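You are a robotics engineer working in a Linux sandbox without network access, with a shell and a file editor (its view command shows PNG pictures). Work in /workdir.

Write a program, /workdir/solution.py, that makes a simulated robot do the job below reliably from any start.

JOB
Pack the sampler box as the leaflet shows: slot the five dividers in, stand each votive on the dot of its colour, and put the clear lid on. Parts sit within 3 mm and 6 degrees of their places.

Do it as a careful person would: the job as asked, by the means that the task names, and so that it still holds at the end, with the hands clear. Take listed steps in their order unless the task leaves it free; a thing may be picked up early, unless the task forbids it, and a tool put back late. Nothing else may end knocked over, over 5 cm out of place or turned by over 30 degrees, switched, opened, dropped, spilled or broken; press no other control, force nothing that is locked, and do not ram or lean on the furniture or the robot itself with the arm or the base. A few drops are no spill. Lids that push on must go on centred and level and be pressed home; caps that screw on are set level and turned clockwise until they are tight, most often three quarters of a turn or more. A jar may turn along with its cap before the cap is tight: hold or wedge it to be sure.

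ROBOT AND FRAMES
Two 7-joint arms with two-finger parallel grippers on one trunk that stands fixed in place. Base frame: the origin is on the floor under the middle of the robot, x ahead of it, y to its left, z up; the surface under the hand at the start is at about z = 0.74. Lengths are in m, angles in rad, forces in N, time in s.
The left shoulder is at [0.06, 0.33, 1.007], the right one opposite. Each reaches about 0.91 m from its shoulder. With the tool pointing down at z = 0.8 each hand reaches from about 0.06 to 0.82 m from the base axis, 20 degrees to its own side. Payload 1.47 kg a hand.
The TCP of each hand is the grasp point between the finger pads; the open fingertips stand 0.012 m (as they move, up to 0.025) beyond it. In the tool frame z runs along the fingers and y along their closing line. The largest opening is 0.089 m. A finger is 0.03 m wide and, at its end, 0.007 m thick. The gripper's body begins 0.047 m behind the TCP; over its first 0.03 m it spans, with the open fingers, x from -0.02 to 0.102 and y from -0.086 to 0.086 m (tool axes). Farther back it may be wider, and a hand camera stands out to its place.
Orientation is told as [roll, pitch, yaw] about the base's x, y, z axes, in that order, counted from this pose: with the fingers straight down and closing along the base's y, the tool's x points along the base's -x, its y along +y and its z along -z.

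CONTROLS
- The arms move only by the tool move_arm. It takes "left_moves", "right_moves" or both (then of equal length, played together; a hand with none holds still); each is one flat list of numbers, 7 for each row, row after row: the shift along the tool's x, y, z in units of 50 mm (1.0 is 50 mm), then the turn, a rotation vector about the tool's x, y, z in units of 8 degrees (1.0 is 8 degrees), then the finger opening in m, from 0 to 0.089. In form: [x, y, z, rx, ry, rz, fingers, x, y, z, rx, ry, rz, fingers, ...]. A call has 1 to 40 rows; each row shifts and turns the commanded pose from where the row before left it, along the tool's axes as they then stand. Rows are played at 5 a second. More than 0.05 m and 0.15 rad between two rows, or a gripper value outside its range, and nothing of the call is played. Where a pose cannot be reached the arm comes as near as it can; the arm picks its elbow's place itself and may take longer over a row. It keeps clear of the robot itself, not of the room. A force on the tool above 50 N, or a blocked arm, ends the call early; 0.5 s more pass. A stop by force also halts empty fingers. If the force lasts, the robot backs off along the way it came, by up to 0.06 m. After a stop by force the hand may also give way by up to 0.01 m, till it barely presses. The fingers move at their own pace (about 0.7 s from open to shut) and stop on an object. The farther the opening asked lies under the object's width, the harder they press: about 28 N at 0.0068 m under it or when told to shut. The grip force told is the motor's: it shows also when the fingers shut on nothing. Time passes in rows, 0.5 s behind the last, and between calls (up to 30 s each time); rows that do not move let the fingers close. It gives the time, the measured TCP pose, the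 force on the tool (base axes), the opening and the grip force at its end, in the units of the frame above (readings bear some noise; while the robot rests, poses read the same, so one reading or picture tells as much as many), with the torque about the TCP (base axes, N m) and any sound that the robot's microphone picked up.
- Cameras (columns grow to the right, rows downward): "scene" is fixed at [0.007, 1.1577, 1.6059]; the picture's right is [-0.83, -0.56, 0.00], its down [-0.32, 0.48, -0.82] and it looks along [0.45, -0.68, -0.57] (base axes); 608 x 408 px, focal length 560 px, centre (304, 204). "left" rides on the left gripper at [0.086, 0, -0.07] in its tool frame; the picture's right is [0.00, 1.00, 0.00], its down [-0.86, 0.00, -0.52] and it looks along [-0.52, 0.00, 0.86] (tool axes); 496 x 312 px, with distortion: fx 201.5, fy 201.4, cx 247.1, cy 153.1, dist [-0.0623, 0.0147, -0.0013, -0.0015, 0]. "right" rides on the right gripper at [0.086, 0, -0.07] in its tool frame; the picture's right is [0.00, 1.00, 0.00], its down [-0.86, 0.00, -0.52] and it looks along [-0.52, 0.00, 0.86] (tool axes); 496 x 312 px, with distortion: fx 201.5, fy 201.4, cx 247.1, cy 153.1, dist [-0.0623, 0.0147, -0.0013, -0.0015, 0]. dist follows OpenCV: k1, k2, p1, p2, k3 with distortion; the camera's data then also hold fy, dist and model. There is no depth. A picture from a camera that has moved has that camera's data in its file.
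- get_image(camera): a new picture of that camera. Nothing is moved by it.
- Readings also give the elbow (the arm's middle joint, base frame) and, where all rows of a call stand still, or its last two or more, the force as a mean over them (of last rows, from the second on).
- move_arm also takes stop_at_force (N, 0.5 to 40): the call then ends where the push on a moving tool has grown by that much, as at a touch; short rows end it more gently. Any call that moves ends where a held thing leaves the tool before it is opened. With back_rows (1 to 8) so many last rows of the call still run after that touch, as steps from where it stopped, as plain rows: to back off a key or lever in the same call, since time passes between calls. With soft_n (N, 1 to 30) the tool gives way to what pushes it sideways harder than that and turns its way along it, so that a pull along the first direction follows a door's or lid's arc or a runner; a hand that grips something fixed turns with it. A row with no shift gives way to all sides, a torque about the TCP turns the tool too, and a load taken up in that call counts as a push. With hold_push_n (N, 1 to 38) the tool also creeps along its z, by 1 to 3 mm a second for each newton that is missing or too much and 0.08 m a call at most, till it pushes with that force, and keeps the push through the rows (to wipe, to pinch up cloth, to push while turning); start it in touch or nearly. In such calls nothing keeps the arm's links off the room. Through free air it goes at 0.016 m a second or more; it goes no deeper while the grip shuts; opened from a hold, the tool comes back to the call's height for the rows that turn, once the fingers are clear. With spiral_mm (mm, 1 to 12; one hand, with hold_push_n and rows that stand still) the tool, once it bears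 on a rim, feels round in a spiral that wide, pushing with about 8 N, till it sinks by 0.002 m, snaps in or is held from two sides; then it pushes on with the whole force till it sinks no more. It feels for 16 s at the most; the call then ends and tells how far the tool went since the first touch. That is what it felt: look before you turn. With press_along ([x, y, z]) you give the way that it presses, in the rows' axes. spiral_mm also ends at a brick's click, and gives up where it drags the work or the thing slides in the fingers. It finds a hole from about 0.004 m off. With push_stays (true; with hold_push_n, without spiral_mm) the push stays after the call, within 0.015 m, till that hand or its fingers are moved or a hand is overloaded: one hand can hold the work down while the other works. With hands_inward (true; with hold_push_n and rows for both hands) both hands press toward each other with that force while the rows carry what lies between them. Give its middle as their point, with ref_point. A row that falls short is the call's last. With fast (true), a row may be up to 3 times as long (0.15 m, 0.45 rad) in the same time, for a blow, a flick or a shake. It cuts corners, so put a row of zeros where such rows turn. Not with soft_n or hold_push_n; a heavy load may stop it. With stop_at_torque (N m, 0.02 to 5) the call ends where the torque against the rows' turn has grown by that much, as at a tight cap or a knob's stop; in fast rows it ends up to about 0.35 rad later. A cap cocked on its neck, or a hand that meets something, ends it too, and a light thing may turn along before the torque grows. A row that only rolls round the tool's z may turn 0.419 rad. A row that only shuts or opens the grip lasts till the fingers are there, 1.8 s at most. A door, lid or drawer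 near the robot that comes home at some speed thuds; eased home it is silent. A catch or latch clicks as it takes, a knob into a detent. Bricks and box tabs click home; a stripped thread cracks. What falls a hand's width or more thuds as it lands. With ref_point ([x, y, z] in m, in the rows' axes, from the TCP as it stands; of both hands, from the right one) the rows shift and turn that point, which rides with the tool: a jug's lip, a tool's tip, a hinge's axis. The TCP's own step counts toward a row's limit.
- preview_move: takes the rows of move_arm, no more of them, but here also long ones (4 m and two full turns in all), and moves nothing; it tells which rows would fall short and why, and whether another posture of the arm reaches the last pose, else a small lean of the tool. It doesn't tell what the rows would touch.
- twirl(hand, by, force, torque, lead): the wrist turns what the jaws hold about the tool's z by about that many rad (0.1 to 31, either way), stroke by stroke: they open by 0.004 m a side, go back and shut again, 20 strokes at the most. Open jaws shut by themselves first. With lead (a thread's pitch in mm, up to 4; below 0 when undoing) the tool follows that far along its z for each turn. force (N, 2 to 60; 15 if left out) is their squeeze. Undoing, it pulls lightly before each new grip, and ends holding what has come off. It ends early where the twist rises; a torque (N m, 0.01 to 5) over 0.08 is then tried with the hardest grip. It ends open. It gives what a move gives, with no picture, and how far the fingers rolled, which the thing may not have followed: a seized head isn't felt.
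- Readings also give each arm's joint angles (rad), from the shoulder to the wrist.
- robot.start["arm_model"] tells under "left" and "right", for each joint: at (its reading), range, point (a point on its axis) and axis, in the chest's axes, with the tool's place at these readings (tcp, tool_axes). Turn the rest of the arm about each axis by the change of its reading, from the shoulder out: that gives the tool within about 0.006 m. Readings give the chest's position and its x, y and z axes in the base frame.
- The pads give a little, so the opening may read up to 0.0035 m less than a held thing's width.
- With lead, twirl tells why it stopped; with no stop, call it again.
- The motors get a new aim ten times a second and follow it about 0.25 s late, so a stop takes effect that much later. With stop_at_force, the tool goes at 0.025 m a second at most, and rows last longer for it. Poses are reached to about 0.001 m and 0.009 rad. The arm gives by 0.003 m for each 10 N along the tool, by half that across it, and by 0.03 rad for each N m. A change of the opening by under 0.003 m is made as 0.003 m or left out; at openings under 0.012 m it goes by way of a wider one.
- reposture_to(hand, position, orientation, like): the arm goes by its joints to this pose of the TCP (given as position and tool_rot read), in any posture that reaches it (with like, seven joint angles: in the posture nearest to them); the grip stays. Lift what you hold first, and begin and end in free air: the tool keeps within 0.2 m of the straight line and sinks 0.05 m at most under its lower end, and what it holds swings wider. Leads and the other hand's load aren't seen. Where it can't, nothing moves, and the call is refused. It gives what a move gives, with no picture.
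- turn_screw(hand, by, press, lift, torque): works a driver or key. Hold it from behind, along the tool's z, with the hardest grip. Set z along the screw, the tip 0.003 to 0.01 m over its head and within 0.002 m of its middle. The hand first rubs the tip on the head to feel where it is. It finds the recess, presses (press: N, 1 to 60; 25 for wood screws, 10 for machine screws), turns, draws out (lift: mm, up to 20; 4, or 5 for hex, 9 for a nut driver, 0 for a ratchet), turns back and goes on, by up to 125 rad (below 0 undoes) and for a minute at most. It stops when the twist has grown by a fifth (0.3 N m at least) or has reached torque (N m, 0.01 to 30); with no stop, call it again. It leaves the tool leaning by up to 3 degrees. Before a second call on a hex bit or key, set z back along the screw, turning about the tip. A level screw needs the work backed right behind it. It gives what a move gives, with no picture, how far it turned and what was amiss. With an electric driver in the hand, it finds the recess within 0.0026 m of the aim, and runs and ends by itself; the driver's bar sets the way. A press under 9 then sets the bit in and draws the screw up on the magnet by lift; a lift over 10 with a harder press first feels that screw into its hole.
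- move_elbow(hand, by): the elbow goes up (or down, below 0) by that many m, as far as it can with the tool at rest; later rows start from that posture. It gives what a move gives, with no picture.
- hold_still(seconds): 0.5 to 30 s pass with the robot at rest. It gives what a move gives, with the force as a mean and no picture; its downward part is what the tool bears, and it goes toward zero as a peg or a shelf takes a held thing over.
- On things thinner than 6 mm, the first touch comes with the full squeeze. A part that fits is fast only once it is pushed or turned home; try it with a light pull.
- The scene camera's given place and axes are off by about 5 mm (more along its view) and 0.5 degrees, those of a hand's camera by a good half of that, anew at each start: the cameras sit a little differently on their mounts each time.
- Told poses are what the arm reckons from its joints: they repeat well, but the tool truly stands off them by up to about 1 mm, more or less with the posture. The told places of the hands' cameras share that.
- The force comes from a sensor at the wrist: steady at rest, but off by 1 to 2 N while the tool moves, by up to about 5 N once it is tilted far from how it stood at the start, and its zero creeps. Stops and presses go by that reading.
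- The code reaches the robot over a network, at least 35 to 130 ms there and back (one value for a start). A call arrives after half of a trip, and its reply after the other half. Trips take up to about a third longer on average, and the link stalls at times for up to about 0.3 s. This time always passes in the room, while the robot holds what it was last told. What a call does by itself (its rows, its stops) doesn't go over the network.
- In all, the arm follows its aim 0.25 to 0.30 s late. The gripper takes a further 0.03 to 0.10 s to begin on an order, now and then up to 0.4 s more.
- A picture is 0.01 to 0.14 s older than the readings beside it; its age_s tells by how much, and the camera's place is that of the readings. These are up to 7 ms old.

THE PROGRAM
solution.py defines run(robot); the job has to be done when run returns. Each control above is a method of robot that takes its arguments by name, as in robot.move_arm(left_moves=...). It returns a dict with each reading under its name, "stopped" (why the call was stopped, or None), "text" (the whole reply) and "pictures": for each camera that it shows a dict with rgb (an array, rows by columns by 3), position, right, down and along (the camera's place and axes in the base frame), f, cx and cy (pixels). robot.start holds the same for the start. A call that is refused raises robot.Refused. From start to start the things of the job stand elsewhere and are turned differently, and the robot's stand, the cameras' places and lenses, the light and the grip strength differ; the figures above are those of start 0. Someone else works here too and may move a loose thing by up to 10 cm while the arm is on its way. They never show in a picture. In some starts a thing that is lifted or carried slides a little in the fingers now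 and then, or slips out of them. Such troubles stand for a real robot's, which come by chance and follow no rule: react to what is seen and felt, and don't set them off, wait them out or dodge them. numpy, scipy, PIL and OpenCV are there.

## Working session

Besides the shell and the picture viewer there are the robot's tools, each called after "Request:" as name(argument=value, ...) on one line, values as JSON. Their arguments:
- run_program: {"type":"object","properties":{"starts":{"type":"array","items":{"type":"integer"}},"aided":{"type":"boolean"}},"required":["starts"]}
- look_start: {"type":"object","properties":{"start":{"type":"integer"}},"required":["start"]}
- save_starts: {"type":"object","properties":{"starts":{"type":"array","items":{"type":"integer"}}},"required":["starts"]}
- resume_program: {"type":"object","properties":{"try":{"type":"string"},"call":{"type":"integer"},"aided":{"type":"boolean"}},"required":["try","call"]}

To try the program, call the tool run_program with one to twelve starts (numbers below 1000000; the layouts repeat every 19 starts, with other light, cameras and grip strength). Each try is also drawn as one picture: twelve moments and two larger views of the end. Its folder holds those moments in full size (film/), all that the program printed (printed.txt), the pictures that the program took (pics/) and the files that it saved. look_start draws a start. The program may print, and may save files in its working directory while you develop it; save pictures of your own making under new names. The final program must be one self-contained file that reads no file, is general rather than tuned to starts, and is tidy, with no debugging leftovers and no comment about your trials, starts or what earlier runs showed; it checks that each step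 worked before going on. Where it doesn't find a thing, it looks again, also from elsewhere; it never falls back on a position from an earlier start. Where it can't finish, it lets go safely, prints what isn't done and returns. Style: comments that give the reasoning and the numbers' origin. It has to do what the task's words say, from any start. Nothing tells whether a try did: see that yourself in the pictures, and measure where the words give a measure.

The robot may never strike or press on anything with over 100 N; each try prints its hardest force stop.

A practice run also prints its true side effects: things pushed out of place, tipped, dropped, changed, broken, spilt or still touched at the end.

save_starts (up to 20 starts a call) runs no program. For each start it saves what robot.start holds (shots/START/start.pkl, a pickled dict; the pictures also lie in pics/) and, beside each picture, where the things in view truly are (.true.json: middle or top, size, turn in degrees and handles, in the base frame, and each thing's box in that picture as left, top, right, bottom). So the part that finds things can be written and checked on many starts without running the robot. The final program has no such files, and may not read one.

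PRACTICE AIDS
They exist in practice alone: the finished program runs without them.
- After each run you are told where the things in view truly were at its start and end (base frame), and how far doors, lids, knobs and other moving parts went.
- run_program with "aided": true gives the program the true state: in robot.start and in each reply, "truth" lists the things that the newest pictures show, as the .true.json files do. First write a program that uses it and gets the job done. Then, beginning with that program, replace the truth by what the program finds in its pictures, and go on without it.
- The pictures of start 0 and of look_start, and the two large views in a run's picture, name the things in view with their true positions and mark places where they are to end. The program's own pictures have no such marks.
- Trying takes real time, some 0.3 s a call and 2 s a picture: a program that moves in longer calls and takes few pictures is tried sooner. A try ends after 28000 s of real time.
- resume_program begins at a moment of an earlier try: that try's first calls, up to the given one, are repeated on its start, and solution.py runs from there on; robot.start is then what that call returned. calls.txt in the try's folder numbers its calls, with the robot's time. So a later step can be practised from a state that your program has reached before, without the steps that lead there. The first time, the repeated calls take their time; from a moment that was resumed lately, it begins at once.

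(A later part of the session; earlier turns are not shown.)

View /workdir/v/s7_scene.png

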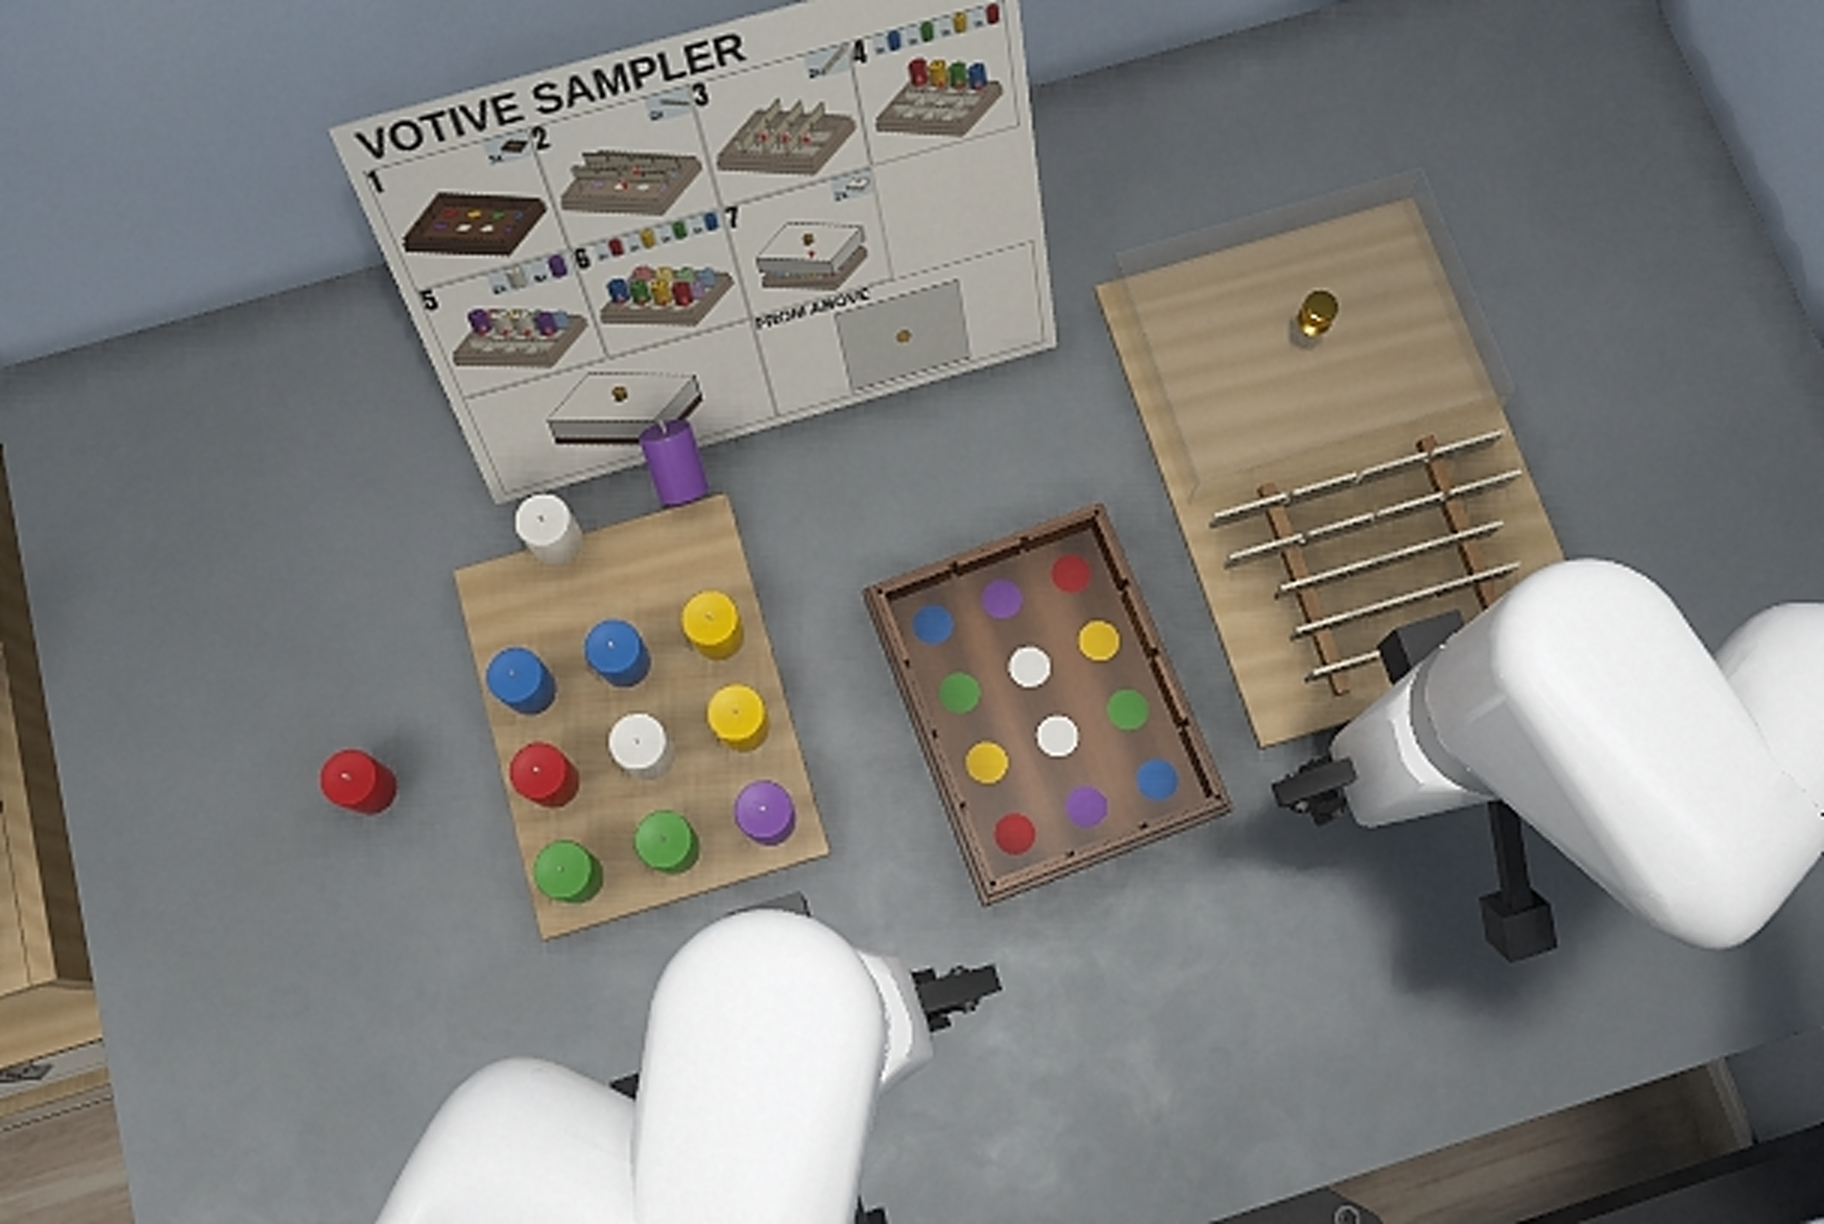

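View /workdir/v/lefts.png

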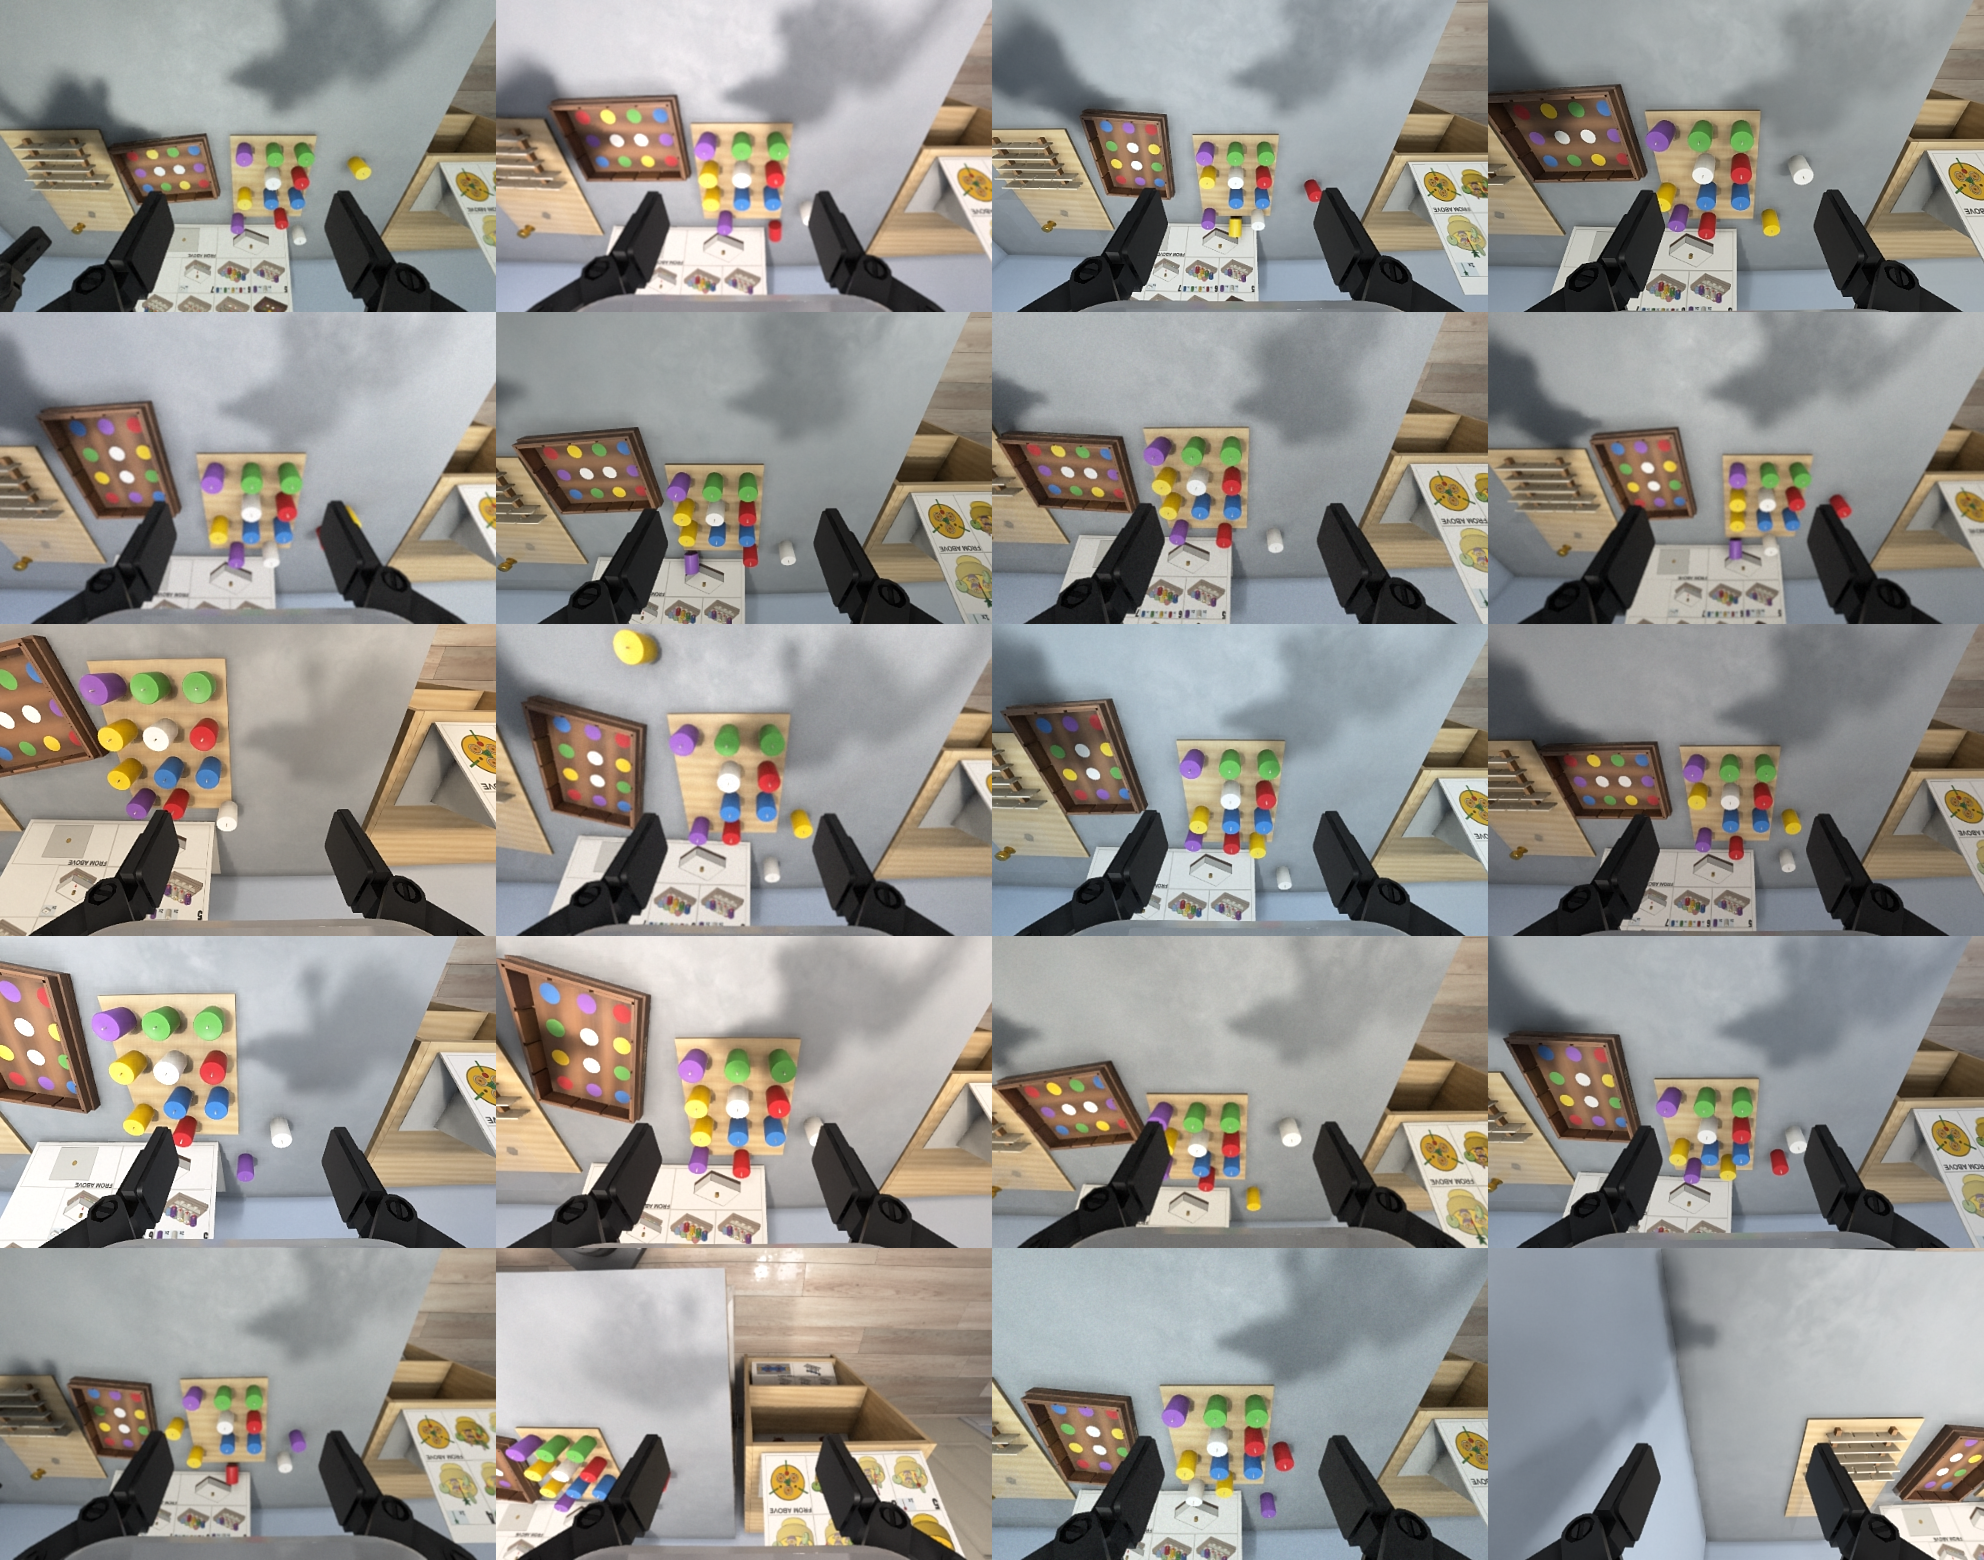

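```bash
mkdir -p /workdir/dev; cd /workdir; cat > dev/base.py <<'EOF'
import numpy as np, cv2, pickle, time
from scipy.spatial.transform import Rotation as Rot
DOWN = np.diag([-1.0, 1.0, -1.0])
def tool_rot(yaw=0., pitch=0., roll=0.):
    return Rot.from_euler('z', yaw).as_matrix() @ Rot.from_euler('y', pitch).as_matrix() @ Rot.from_euler('x', roll).as_matrix() @ DOWN
class Arm:
    def __init__(s, robot, side, st):
        s.robot, s.side, s.st = robot, side, st
        s.grip = 0.089
    @property
    def p(s): return np.array(s.st['r'][s.side+'_position'])
    @property
    def R(s): return Rot.from_euler('xyz', s.st['r'][s.side+'_tool_rot']).as_matrix() @ DOWN
    def rows(s, p, R, grip, step=0.04, turn=0.12, p0=None, R0=None):
        p0 = s.p if p0 is None else p0; R0 = s.R if R0 is None else R0
        rv = Rot.from_matrix(R0.T @ R).as_rotvec()
        n = int(max(1, np.ceil(np.linalg.norm(p-p0)/step), np.ceil(np.linalg.norm(rv)/turn)))
        out=[]; Rc=R0
        for i in range(n):
            out.append(list(Rc.T@(p-p0)/n/0.05)+list(rv/n/np.radians(8))+[grip])
            Rc = Rc@Rot.from_rotvec(rv/n).as_matrix()
        return out
    def move(s, p, R=None, grip=None, step=0.04, turn=0.12, **kw):
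        p=np.array(p,float); R = s.R if R is None else R
        if grip is not None: s.grip=grip
        rows=s.rows(p,R,s.grip,step,turn)
        t=time.time()
        for i in range(0,len(rows),40):
            r=s.robot.move_arm(**{s.side+'_moves':[float(x) for row in rows[i:i+40] for x in row]}, **kw)
            s.st['r']=r
        print('move',s.side,len(rows),'t',r['time_s'],'err mm',np.round((s.p-p)*1e3,1),'deg',np.round(np.degrees(Rot.from_matrix(s.R@R.T).as_rotvec()),2),'F',r[s.side+'_force'],'w',r[s.side+'_grip_width'],r[s.side+'_grip_force'],'stop',r['stopped'],'pics',list(r.get('pictures',{})),'real %.1f'%(time.time()-t))
        return r
    def look(s, tag):
        r=s.robot.get_image(camera=s.side)
        pic=r['pictures'][s.side]
        s.st.setdefault('log',[]).append(dict(tag=tag,side=s.side,pic=pic,reading={k:v for k,v in s.st['r'].items() if k!='pictures'},img_reply={k:v for k,v in r.items() if k!='pictures'}))
        return pic
EOF
cat dev/base.py > solution.py; cat >> solution.py <<'EOF'
def run(robot):
    st={'r':robot.start}
    L,Rr=Arm(robot,'left',st),Arm(robot,'right',st)
    print(robot.start.get('truth'))
    print([m for m in dir(robot) if not m.startswith('_')])
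    r=L.move([0.30,0.50,1.05],tool_rot())
    print(r['text'])
    def cam_at(arm,target,dist,yaw,pitch,tag):
        R=tool_rot(yaw,pitch)
        along=R@np.array([-0.517,0,0.856])
        c=np.array(target)-along*dist
        arm.move(c-R@np.array([0.086,0,-0.07]),R); arm.look(tag)
    box=[0.575,0.094,0.75]
    cam_at(Rr,box,0.25,0,0.5,'box')
    print(st['log'][-1]['img_reply'])
    cam_at(Rr,box,0.20,0,0.0,'box')
    cam_at(Rr,[0.52,0.06,0.76],0.14,0.0,0.0,'boxclose')
    cam_at(Rr,[0.65,0.11,0.76],0.14,0.0,0.0,'boxclose')
    cam_at(Rr,[0.57,0.19,0.76],0.14,0.8,0.0,'boxclose')
    cam_at(Rr,box,0.22,0.8,0.2,'box')
    cam_at(Rr,box,0.22,1.57,0.2,'box')
    cam_at(Rr,box,0.22,-0.8,0.2,'box')
    cam_at(Rr,[0.55,-0.173,0.76],0.22,0,0.3,'rack')
    cam_at(Rr,[0.50,-0.173,0.76],0.16,0,-0.5,'rack')
    cam_at(Rr,[0.56,-0.173,0.76],0.18,1.57,0,'rack')
    cam_at(Rr,[0.72,-0.173,0.79],0.26,0,0,'lid')
    cam_at(Rr,[0.72,-0.173,0.79],0.22,0,-0.5,'lid')
    cam_at(Rr,[0.72,-0.173,0.79],0.22,-0.8,0,'lid')
    cam_at(Rr,[0.72,-0.173,0.79],0.26,0,0.4,'lid')
    cam_at(Rr,[0.85,0.17,0.88],0.28,0.2,-0.5,'leaf')
    Rr.move([0.4,-0.3,1.0],tool_rot())
    r=robot.preview_move(right_moves=[-8,0,4,0,0,0,0.089]); print(r)
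    r=robot.preview_move(right_moves=[-2,0,4,0,0,0,0.089]); print(r)
    pickle.dump(st['log'],open('log.pkl','wb'))
EOF
```

```text
(no output)
```

Request:
run_program(starts=[0], aided=true)

```text
start 0: the program ran to its end; ended at 39 s after 36 calls; force stops 0; side effects: none; picture: runs/004_start0/film.png
truly, at the start (base frame, m): sampler box middle [0.575, 0.094, 0.757], turned -83.0 degrees; long divider middle [0.619, -0.173, 0.762], turned -90.0 degrees; long divider middle [0.588, -0.173, 0.762], turned -90.0 degrees; short divider middle [0.557, -0.173, 0.762], turned -90.0 degrees; short divider middle [0.526, -0.173, 0.762], turned -90.0 degrees; short divider middle [0.495, -0.173, 0.762], turned -90.0 degrees; votive middle [0.577, 0.42, 0.773], turned -90.0 degrees; votive middle [0.644, 0.286, 0.773], turned -90.0 degrees; votive middle [0.51, 0.353, 0.773], turned -90.0 degrees; votive middle [0.644, 0.42, 0.773], turned -90.0 degrees; votive middle [0.742, 0.265, 0.773], turned -10.0 degrees; votive middle [0.577, 0.353, 0.773], turned -90.0 degrees; votive middle [0.806, 0.451, 0.765], turned 96.0 degrees; votive middle [0.51, 0.286, 0.773], turned -90.0 degrees; votive middle [0.644, 0.353, 0.773], turned -90.0 degrees; votive middle [0.51, 0.42, 0.773], turned -90.0 degrees
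truly, at the end (base frame, m): sampler box middle [0.575, 0.094, 0.757], turned -83.0 degrees; long divider middle [0.619, -0.173, 0.762], turned -90.0 degrees; long divider middle [0.588, -0.173, 0.762], turned -90.0 degrees; short divider middle [0.557, -0.173, 0.762], turned -90.0 degrees; short divider middle [0.526, -0.173, 0.762], turned -90.0 degrees; short divider middle [0.495, -0.173, 0.762], turned -90.0 degrees; votive middle [0.577, 0.42, 0.773], turned -90.0 degrees; votive middle [0.644, 0.286, 0.773], turned -90.0 degrees; votive middle [0.51, 0.353, 0.773], turned -90.0 degrees; votive middle [0.644, 0.42, 0.773], turned -90.0 degrees; votive middle [0.742, 0.265, 0.773], turned -10.0 degrees; votive middle [0.577, 0.353, 0.773], turned -90.0 degrees; votive middle [0.806, 0.451, 0.765], turned 96.0 degrees; votive middle [0.51, 0.286, 0.773], turned -90.0 degrees; votive middle [0.644, 0.353, 0.773], turned -90.0 degrees; votive middle [0.51, 0.42, 0.773], turned -90.0 degrees
': 'votive', 'centre': [0.51, 0.42, 0.773], 'size': [0.038, 0.038, 0.05], 'yaw': -90.0, 'tilt': 0, 'foot_top_z': [0.748, 0.798]}], 'pictures': {}}
{'stopped': None, 'text': 'every row is in reach', 'every row is in reach': '', 'truth': [{'name': 'sampler box', 'centre': [0.575, 0.094, 0.757], 'size': [0.232, 0.18, 0.035], 'yaw': -83.0, 'tilt': 0, 'foot_top_z': [0.74, 0.775]}, {'name': 'long divider', 'centre': [0.619, -0.173, 0.762], 'size': [0.214, 0.003, 0.028], 'yaw': -90.0, 'tilt': 0, 'foot_top_z': [0.748, 0.776]}, {'name': 'long divider', 'centre': [0.588, -0.173, 0.762], 'size': [0.214, 0.003, 0.028], 'yaw': -90.0, 'tilt': 0, 'foot_top_z': [0.748, 0.776]}, {'name': 'short divider', 'centre': [0.557, -0.173, 0.762], 'size': [0.162, 0.003, 0.028], 'yaw': -90.0, 'tilt': 0,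 'foot_top_z': [0.748, 0.776]}, {'name': 'short divider', 'centre': [0.526, -0.173, 0.762], 'size': [0.162, 0.003, 0.028], 'yaw': -90.0, 'tilt': 0, 'foot_top_z': [0.748, 0.776]}, {'name': 'short divider', 'centre': [0.495, -0.173, 0.762], 'size': [0.162, 0.003, 0.028], 'yaw': -90.0, 'tilt': 0, 'foot_top_z': [0.748, 0.776]}, {'name': 'votive', 'centre': [0.577, 0.42, 0.773], 'size': [0.038, 0.038, 0.05], 'yaw': -90.0, 'tilt': 0, 'foot_top_z': [0.748, 0.798]}, {'name': 'votive', 'centre': [0.644, 0.286, 0.773], 'size': [0.038, 0.038, 0.05], 'yaw': -90.0, 'tilt': 0, 'foot_top_z': [0.748, 0.798]}, {'name': 'votive', 'centre': [0.51, 0.353, 0.773], 'size': [0.038, 0.038, 0.05], 'yaw': -90.0, 'tilt': 0, 'foot_top_z': [0.748, 0.798]}, {'name': 'votive', 'centre': [0.644, 0.42, 0.773], 'size': [0.038, 0.038, 0.05], 'yaw': -90.0, 'tilt': 0, 'foot_top_z': [0.748, 0.798]}, {'name': 'votive', 'centre': [0.742, 0.265, 0.773], 'size': [0.038, 0.038, 0.05], 'yaw': -10.0, 'tilt': 0, 'foot_top_z': [0.748, 0.798]}, {'name': 'votive', 'centre': [0.577, 0.353, 0.773], 'size': [0.038, 0.038, 0.05], 'yaw': -90.0, 'tilt': 0, 'foot_top_z': [0.748, 0.798]}, {'name': 'votive', 'centre': [0.806, 0.451, 0.765], 'size': [0.038, 0.038, 0.05], 'yaw': 96.0, 'tilt': 0, 'foot_top_z': [0.74, 0.79]}, {'name': 'votive', 'centre': [0.51, 0.286, 0.773], 'size': [0.038, 0.038, 0.05], 'yaw': -90.0, 'tilt': 0, 'foot_top_z': [0.748, 0.798]}, {'name': 'votive', 'centre': [0.644, 0.353, 0.773], 'size': [0.038, 0.038, 0.05], 'yaw': -90.0, 'tilt': 0, 'foot_top_z': [0.748, 0.798]}, {'name': 'votive', 'centre': [0.51, 0.42, 0.773], 'size': [0.038, 0.038, 0.05], 'yaw': -90.0, 'tilt': 0, 'foot_top_z': [0.748, 0.798]}], 'pictures': {}}
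```

```bash
cd /workdir; ls runs/004_start0 runs/004_start0/pics | head -70 | tr '\n' ' '; cut -c1-420 runs/004_start0/printed.txt | grep -v "^\[{" | head -70; head -8 runs/004_start0/calls.txt | cut -c1-200
```

```text
runs/004_start0: calls.txt film film.png log.pkl pics printed.txt solution.py  runs/004_start0/pics: 000_left.json 000_left.png 000_right.json 000_right.png 000_scene.json 000_scene.png 003_right.json 003_right.png 006_right.json 006_right.png 008_right.json 008_right.png 010_right.json 010_right.png 012_right.json 012_right.png 015_right.json 015_right.png 017_right.json 017_right.png 019_right.json 019_right.png 022_right.json 022_right.png 024_right.json 024_right.png 027_right.json 027_right.png 029_right.json 029_right.png 031_right.json 031_right.png 034_right.json 034_right.png 036_right.json 036_right.png 038_right.json 038_right.png ['Refused', 'start']
move left 6 t 1.8 err mm [ 0.   0.1 -0.2] deg [-0.17 -0.11 -0.11] F [0.1, -0.2, 0.1] w 0.0888 0.0 stop None pics [] real 1.8
time_s: 1.8
left_position: [0.3, 0.5001, 1.0498]
left_tool_rot: [-0.003, -0.002, -0.002]
left_force: [0.1, -0.2, 0.1]
left_wrist_torque: [0.01, 0.01, 0.0]
left_grip_width: 0.0888
left_grip_force: 0.0
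left_joint angles: [0.927, -1.299, -0.761, 2.272, -0.789, 1.936, -2.817]
left_elbow: [-0.075, 0.569, 1.1219]
right_position: [0.4625, 0.0134, 1.0342]
right_tool_rot: [0.0, 0.0, 0.0]
right_force: [0.1, -0.2, -0.2]
right_wrist_torque: [0.03, 0.02, 0.0]
right_grip_width: 0.0888
right_grip_force: 0.0
right_joint angles: [0.562, 0.175, 0.161, 1.637, -0.028, 1.332, -2.416]
right_elbow: [0.1419, -0.2689, 1.287]
left joints allow a turn about the tool's z of: [0.873, -6.283]
chest position: [-0.0002, 0.0, 1.007]
chest axes: [[1.0, 0.0001, 0.0], [-0.0001, 1.0, 0.0], [0.0, 0.0, 1.0]]
move right 6 t 3.6 err mm [-52.6 -29.4  51.2] deg [  0.17 -10.77   0.05] F [0.1, 0.0, 0.1] w 0.0888 0.1 stop None pics [] real 2.1
{'stopped': None, 'text': 'taken', 'taken': '', 'truth': [{'name': 'sampler box', 'centre': [0.575, 0.094, 0.757], 'size': [0.232, 0.18, 0.035], 'yaw': -83.0, 'tilt': 0, 'foot_top_z': [0.74, 0.775]}, {'name': 'long divider', 'centre': [0.619, -0.173, 0.762], 'size': [0.214, 0.003, 0.028], 'yaw': -90.0, 'tilt': 0, 'foot_top_z': [0.748, 0.776]}, {'name': 'long divider', 'centre': [0.588, -0.173, 0.762], 'size': [0.214,
move right 3 t 5.7 err mm [ 0.1 -0.9 -0.1] deg [-0.    0.52  0.11] F [0.0, -0.3, 0.1] w 0.0888 0.0 stop None pics [] real 2.2
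move right 2 t 6.9 err mm [-0.8  0.2 -0.8] deg [-0.23 -0.23  0.11] F [0.1, 0.0, -0.3] w 0.0888 0.1 stop None pics [] real 1.1
move right 4 t 8.5 err mm [-22.8  -9.2  -0. ] deg [-0.17 -0.11 -0.29] F [0.2, -0.1, 0.3] w 0.0888 0.1 stop None pics [] real 1.8
move right 7 t 9.9 err mm [ 42.1 -71.8   1.4] deg [  0.45  -0.21 -32.83] F [-0.2, 0.2, -0.1] w 0.0888 0.1 stop None pics [] real 2.1
move right 6 t 12.0 err mm [-0.4 -0.6 -1. ] deg [ 0.2  -0.04 -0.25] F [0.3, -0.4, 0.1] w 0.0888 0.1 stop None pics [] real 2.3
move right 7 t 12.8 err mm [-3.4  0.8 -1.1] deg [  0.16  -0.07 -43.83] F [0.3, 0.1, -0.2] w 0.0888 0.2 stop None pics [] real 1.0
move right 14 t 16.2 err mm [-0.3  0.2 -0.5] deg [-0.03  0.36 -0.29] F [-0.1, 0.0, -0.1] w 0.0888 0.1 stop None pics [] real 3.4
move right 7 t 19.0 err mm [0.6 0.1 0.2] deg [ 0.   -0.29  0.11] F [0.2, 0.1, -0.1] w 0.0888 0.1 stop None pics [] real 2.7
move right 7 t 21.2 err mm [-0.9  0.7 -0. ] deg [ 0.2  -0.06  0.22] F [0.4, 0.1, 0.3] w 0.0888 0.0 stop None pics [] real 1.9
move right 14 t 24.4 err mm [-42.6  16.5 -10. ] deg [ 10.31 -11.16 -41.62] F [0.1, -0.4, 0.3] w 0.0888 0.0 stop stopped in row 9 (right hand): the arm was blocked (forearm on something outside); the commanded pose is now the measured one pics [] real 3.3
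move right 8 t 26.9 err mm [0.2 0.6 0.2] deg [ 0.11  0.11 -0.  ] F [-0.1, -0.1, -0.1] w 0.0888 0.0 stop None pics [] real 2.1
move right 5 t 28.7 err mm [ 0.3 -1.1  0.3] deg [ 0.   -0.23  0.11] F [0.0, -0.2, 0.4] w 0.0888 0.1 stop None pics [] real 1.8
move right 8 t 31.7 err mm [-0.2 -0.3  0.3] deg [-0.08 -0.08 -0.  ] F [0.0, 0.0, -0.2] w 0.0888 0.0 stop None pics [] real 2.7
move right 8 t 32.9 err mm [-23.4  12.5 -27.4] deg [ -6.11 -14.61 -30.39] F [0.8, -0.9, 0.4] w 0.0888 0.0 stop None pics [] real 1.6
move right 9 t 35.3 err mm [ -3.9 -56.9 -16.2] deg [ 0.71  6.79 -7.79] F [0.1, 0.2, 0.1] w 0.0888 0.0 stop None pics [] real 3.4
move right 13 t 38.9 err mm [-0.8 -0.1 -0.1] deg [ 0.29 -0.17  0.17] F [-0.9, 0.4, 0.1] w 0.0888 0.1 stop None pics [] real 4.0
{'stopped': None, 'text': 'right hand would fall short: row 1 (row 1: joint 1 at its end (1 is at the shoulder); short by 0.021 m and 0.0 rad; no clear posture reaches the last pose from here; it does with the tool turned by [0.367, -0.367, 0.0] rad about the base axes)', 'right hand would fall short': 'row 1 (row 1: joint 1 at its end (1 is at the shoulder); short by 0.021 m and 0.0 rad; no clear posture reaches the
{'stopped': None, 'text': 'every row is in reach', 'every row is in reach': '', 'truth': [{'name': 'sampler box', 'centre': [0.575, 0.094, 0.757], 'size': [0.232, 0.18, 0.035], 'yaw': -83.0, 'tilt': 0, 'foot_top_z': [0.74, 0.775]}, {'name': 'long divider', 'centre': [0.619, -0.173, 0.762], 'size': [0.214, 0.003, 0.028], 'yaw': -90.0, 'tilt': 0, 'foot_top_z': [0.748, 0.776]}, {'name': 'long divider', 'centre': [0.588,
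1 1.8 s move_arm
2 3.6 s move_arm
3 3.6 s get_image
4 5.7 s move_arm
5 5.8 s get_image
6 6.9 s move_arm
7 6.9 s get_image
8 8.5 s move_arm
```

```bash
cd /workdir; cat > dev/tile.py <<'EOF'
import sys,cv2,numpy as np
def tile(ims,cols,scale,out,labels=None):
    ims=[cv2.resize(i,None,fx=scale,fy=scale,interpolation=cv2.INTER_CUBIC) for i in ims]
    h=max(i.shape[0] for i in ims); w=max(i.shape[1] for i in ims)
    ims=[cv2.copyMakeBorder(i,0,h-i.shape[0],0,w-i.shape[1],cv2.BORDER_CONSTANT) for i in ims]
    if labels:
        for i,l in zip(ims,labels): cv2.putText(i,str(l),(4,16),0,0.55,(0,0,255),2)
    while len(ims)%cols: ims.append(np.zeros_like(ims[0]))
    cv2.imwrite(out,np.vstack([np.hstack(ims[i:i+cols]) for i in range(0,len(ims),cols)]))
if __name__=='__main__':
    out,cols,scale=sys.argv[1],int(sys.argv[2]),float(sys.argv[3])
    tile([cv2.imread(f) for f in sys.argv[4:]],cols,scale,out,[f.split('/')[-1][:-4] for f in sys.argv[4:]])
EOF
P=runs/004_start0/pics; python3 dev/tile.py v/a.png 2 2 $P/003_right.png $P/008_right.png $P/010_right.png $P/017_right.png; python3 dev/tile.py v/b.png 2 2 $P/022_right.png $P/024_right.png $P/029_right.png $P/031_right.png $P/034_right.png $P/038_right.png; grep "would fall short" runs/004_start0/printed.txt | cut -c1-50
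```

```text
{'stopped': None, 'text': 'right hand would fall s
```

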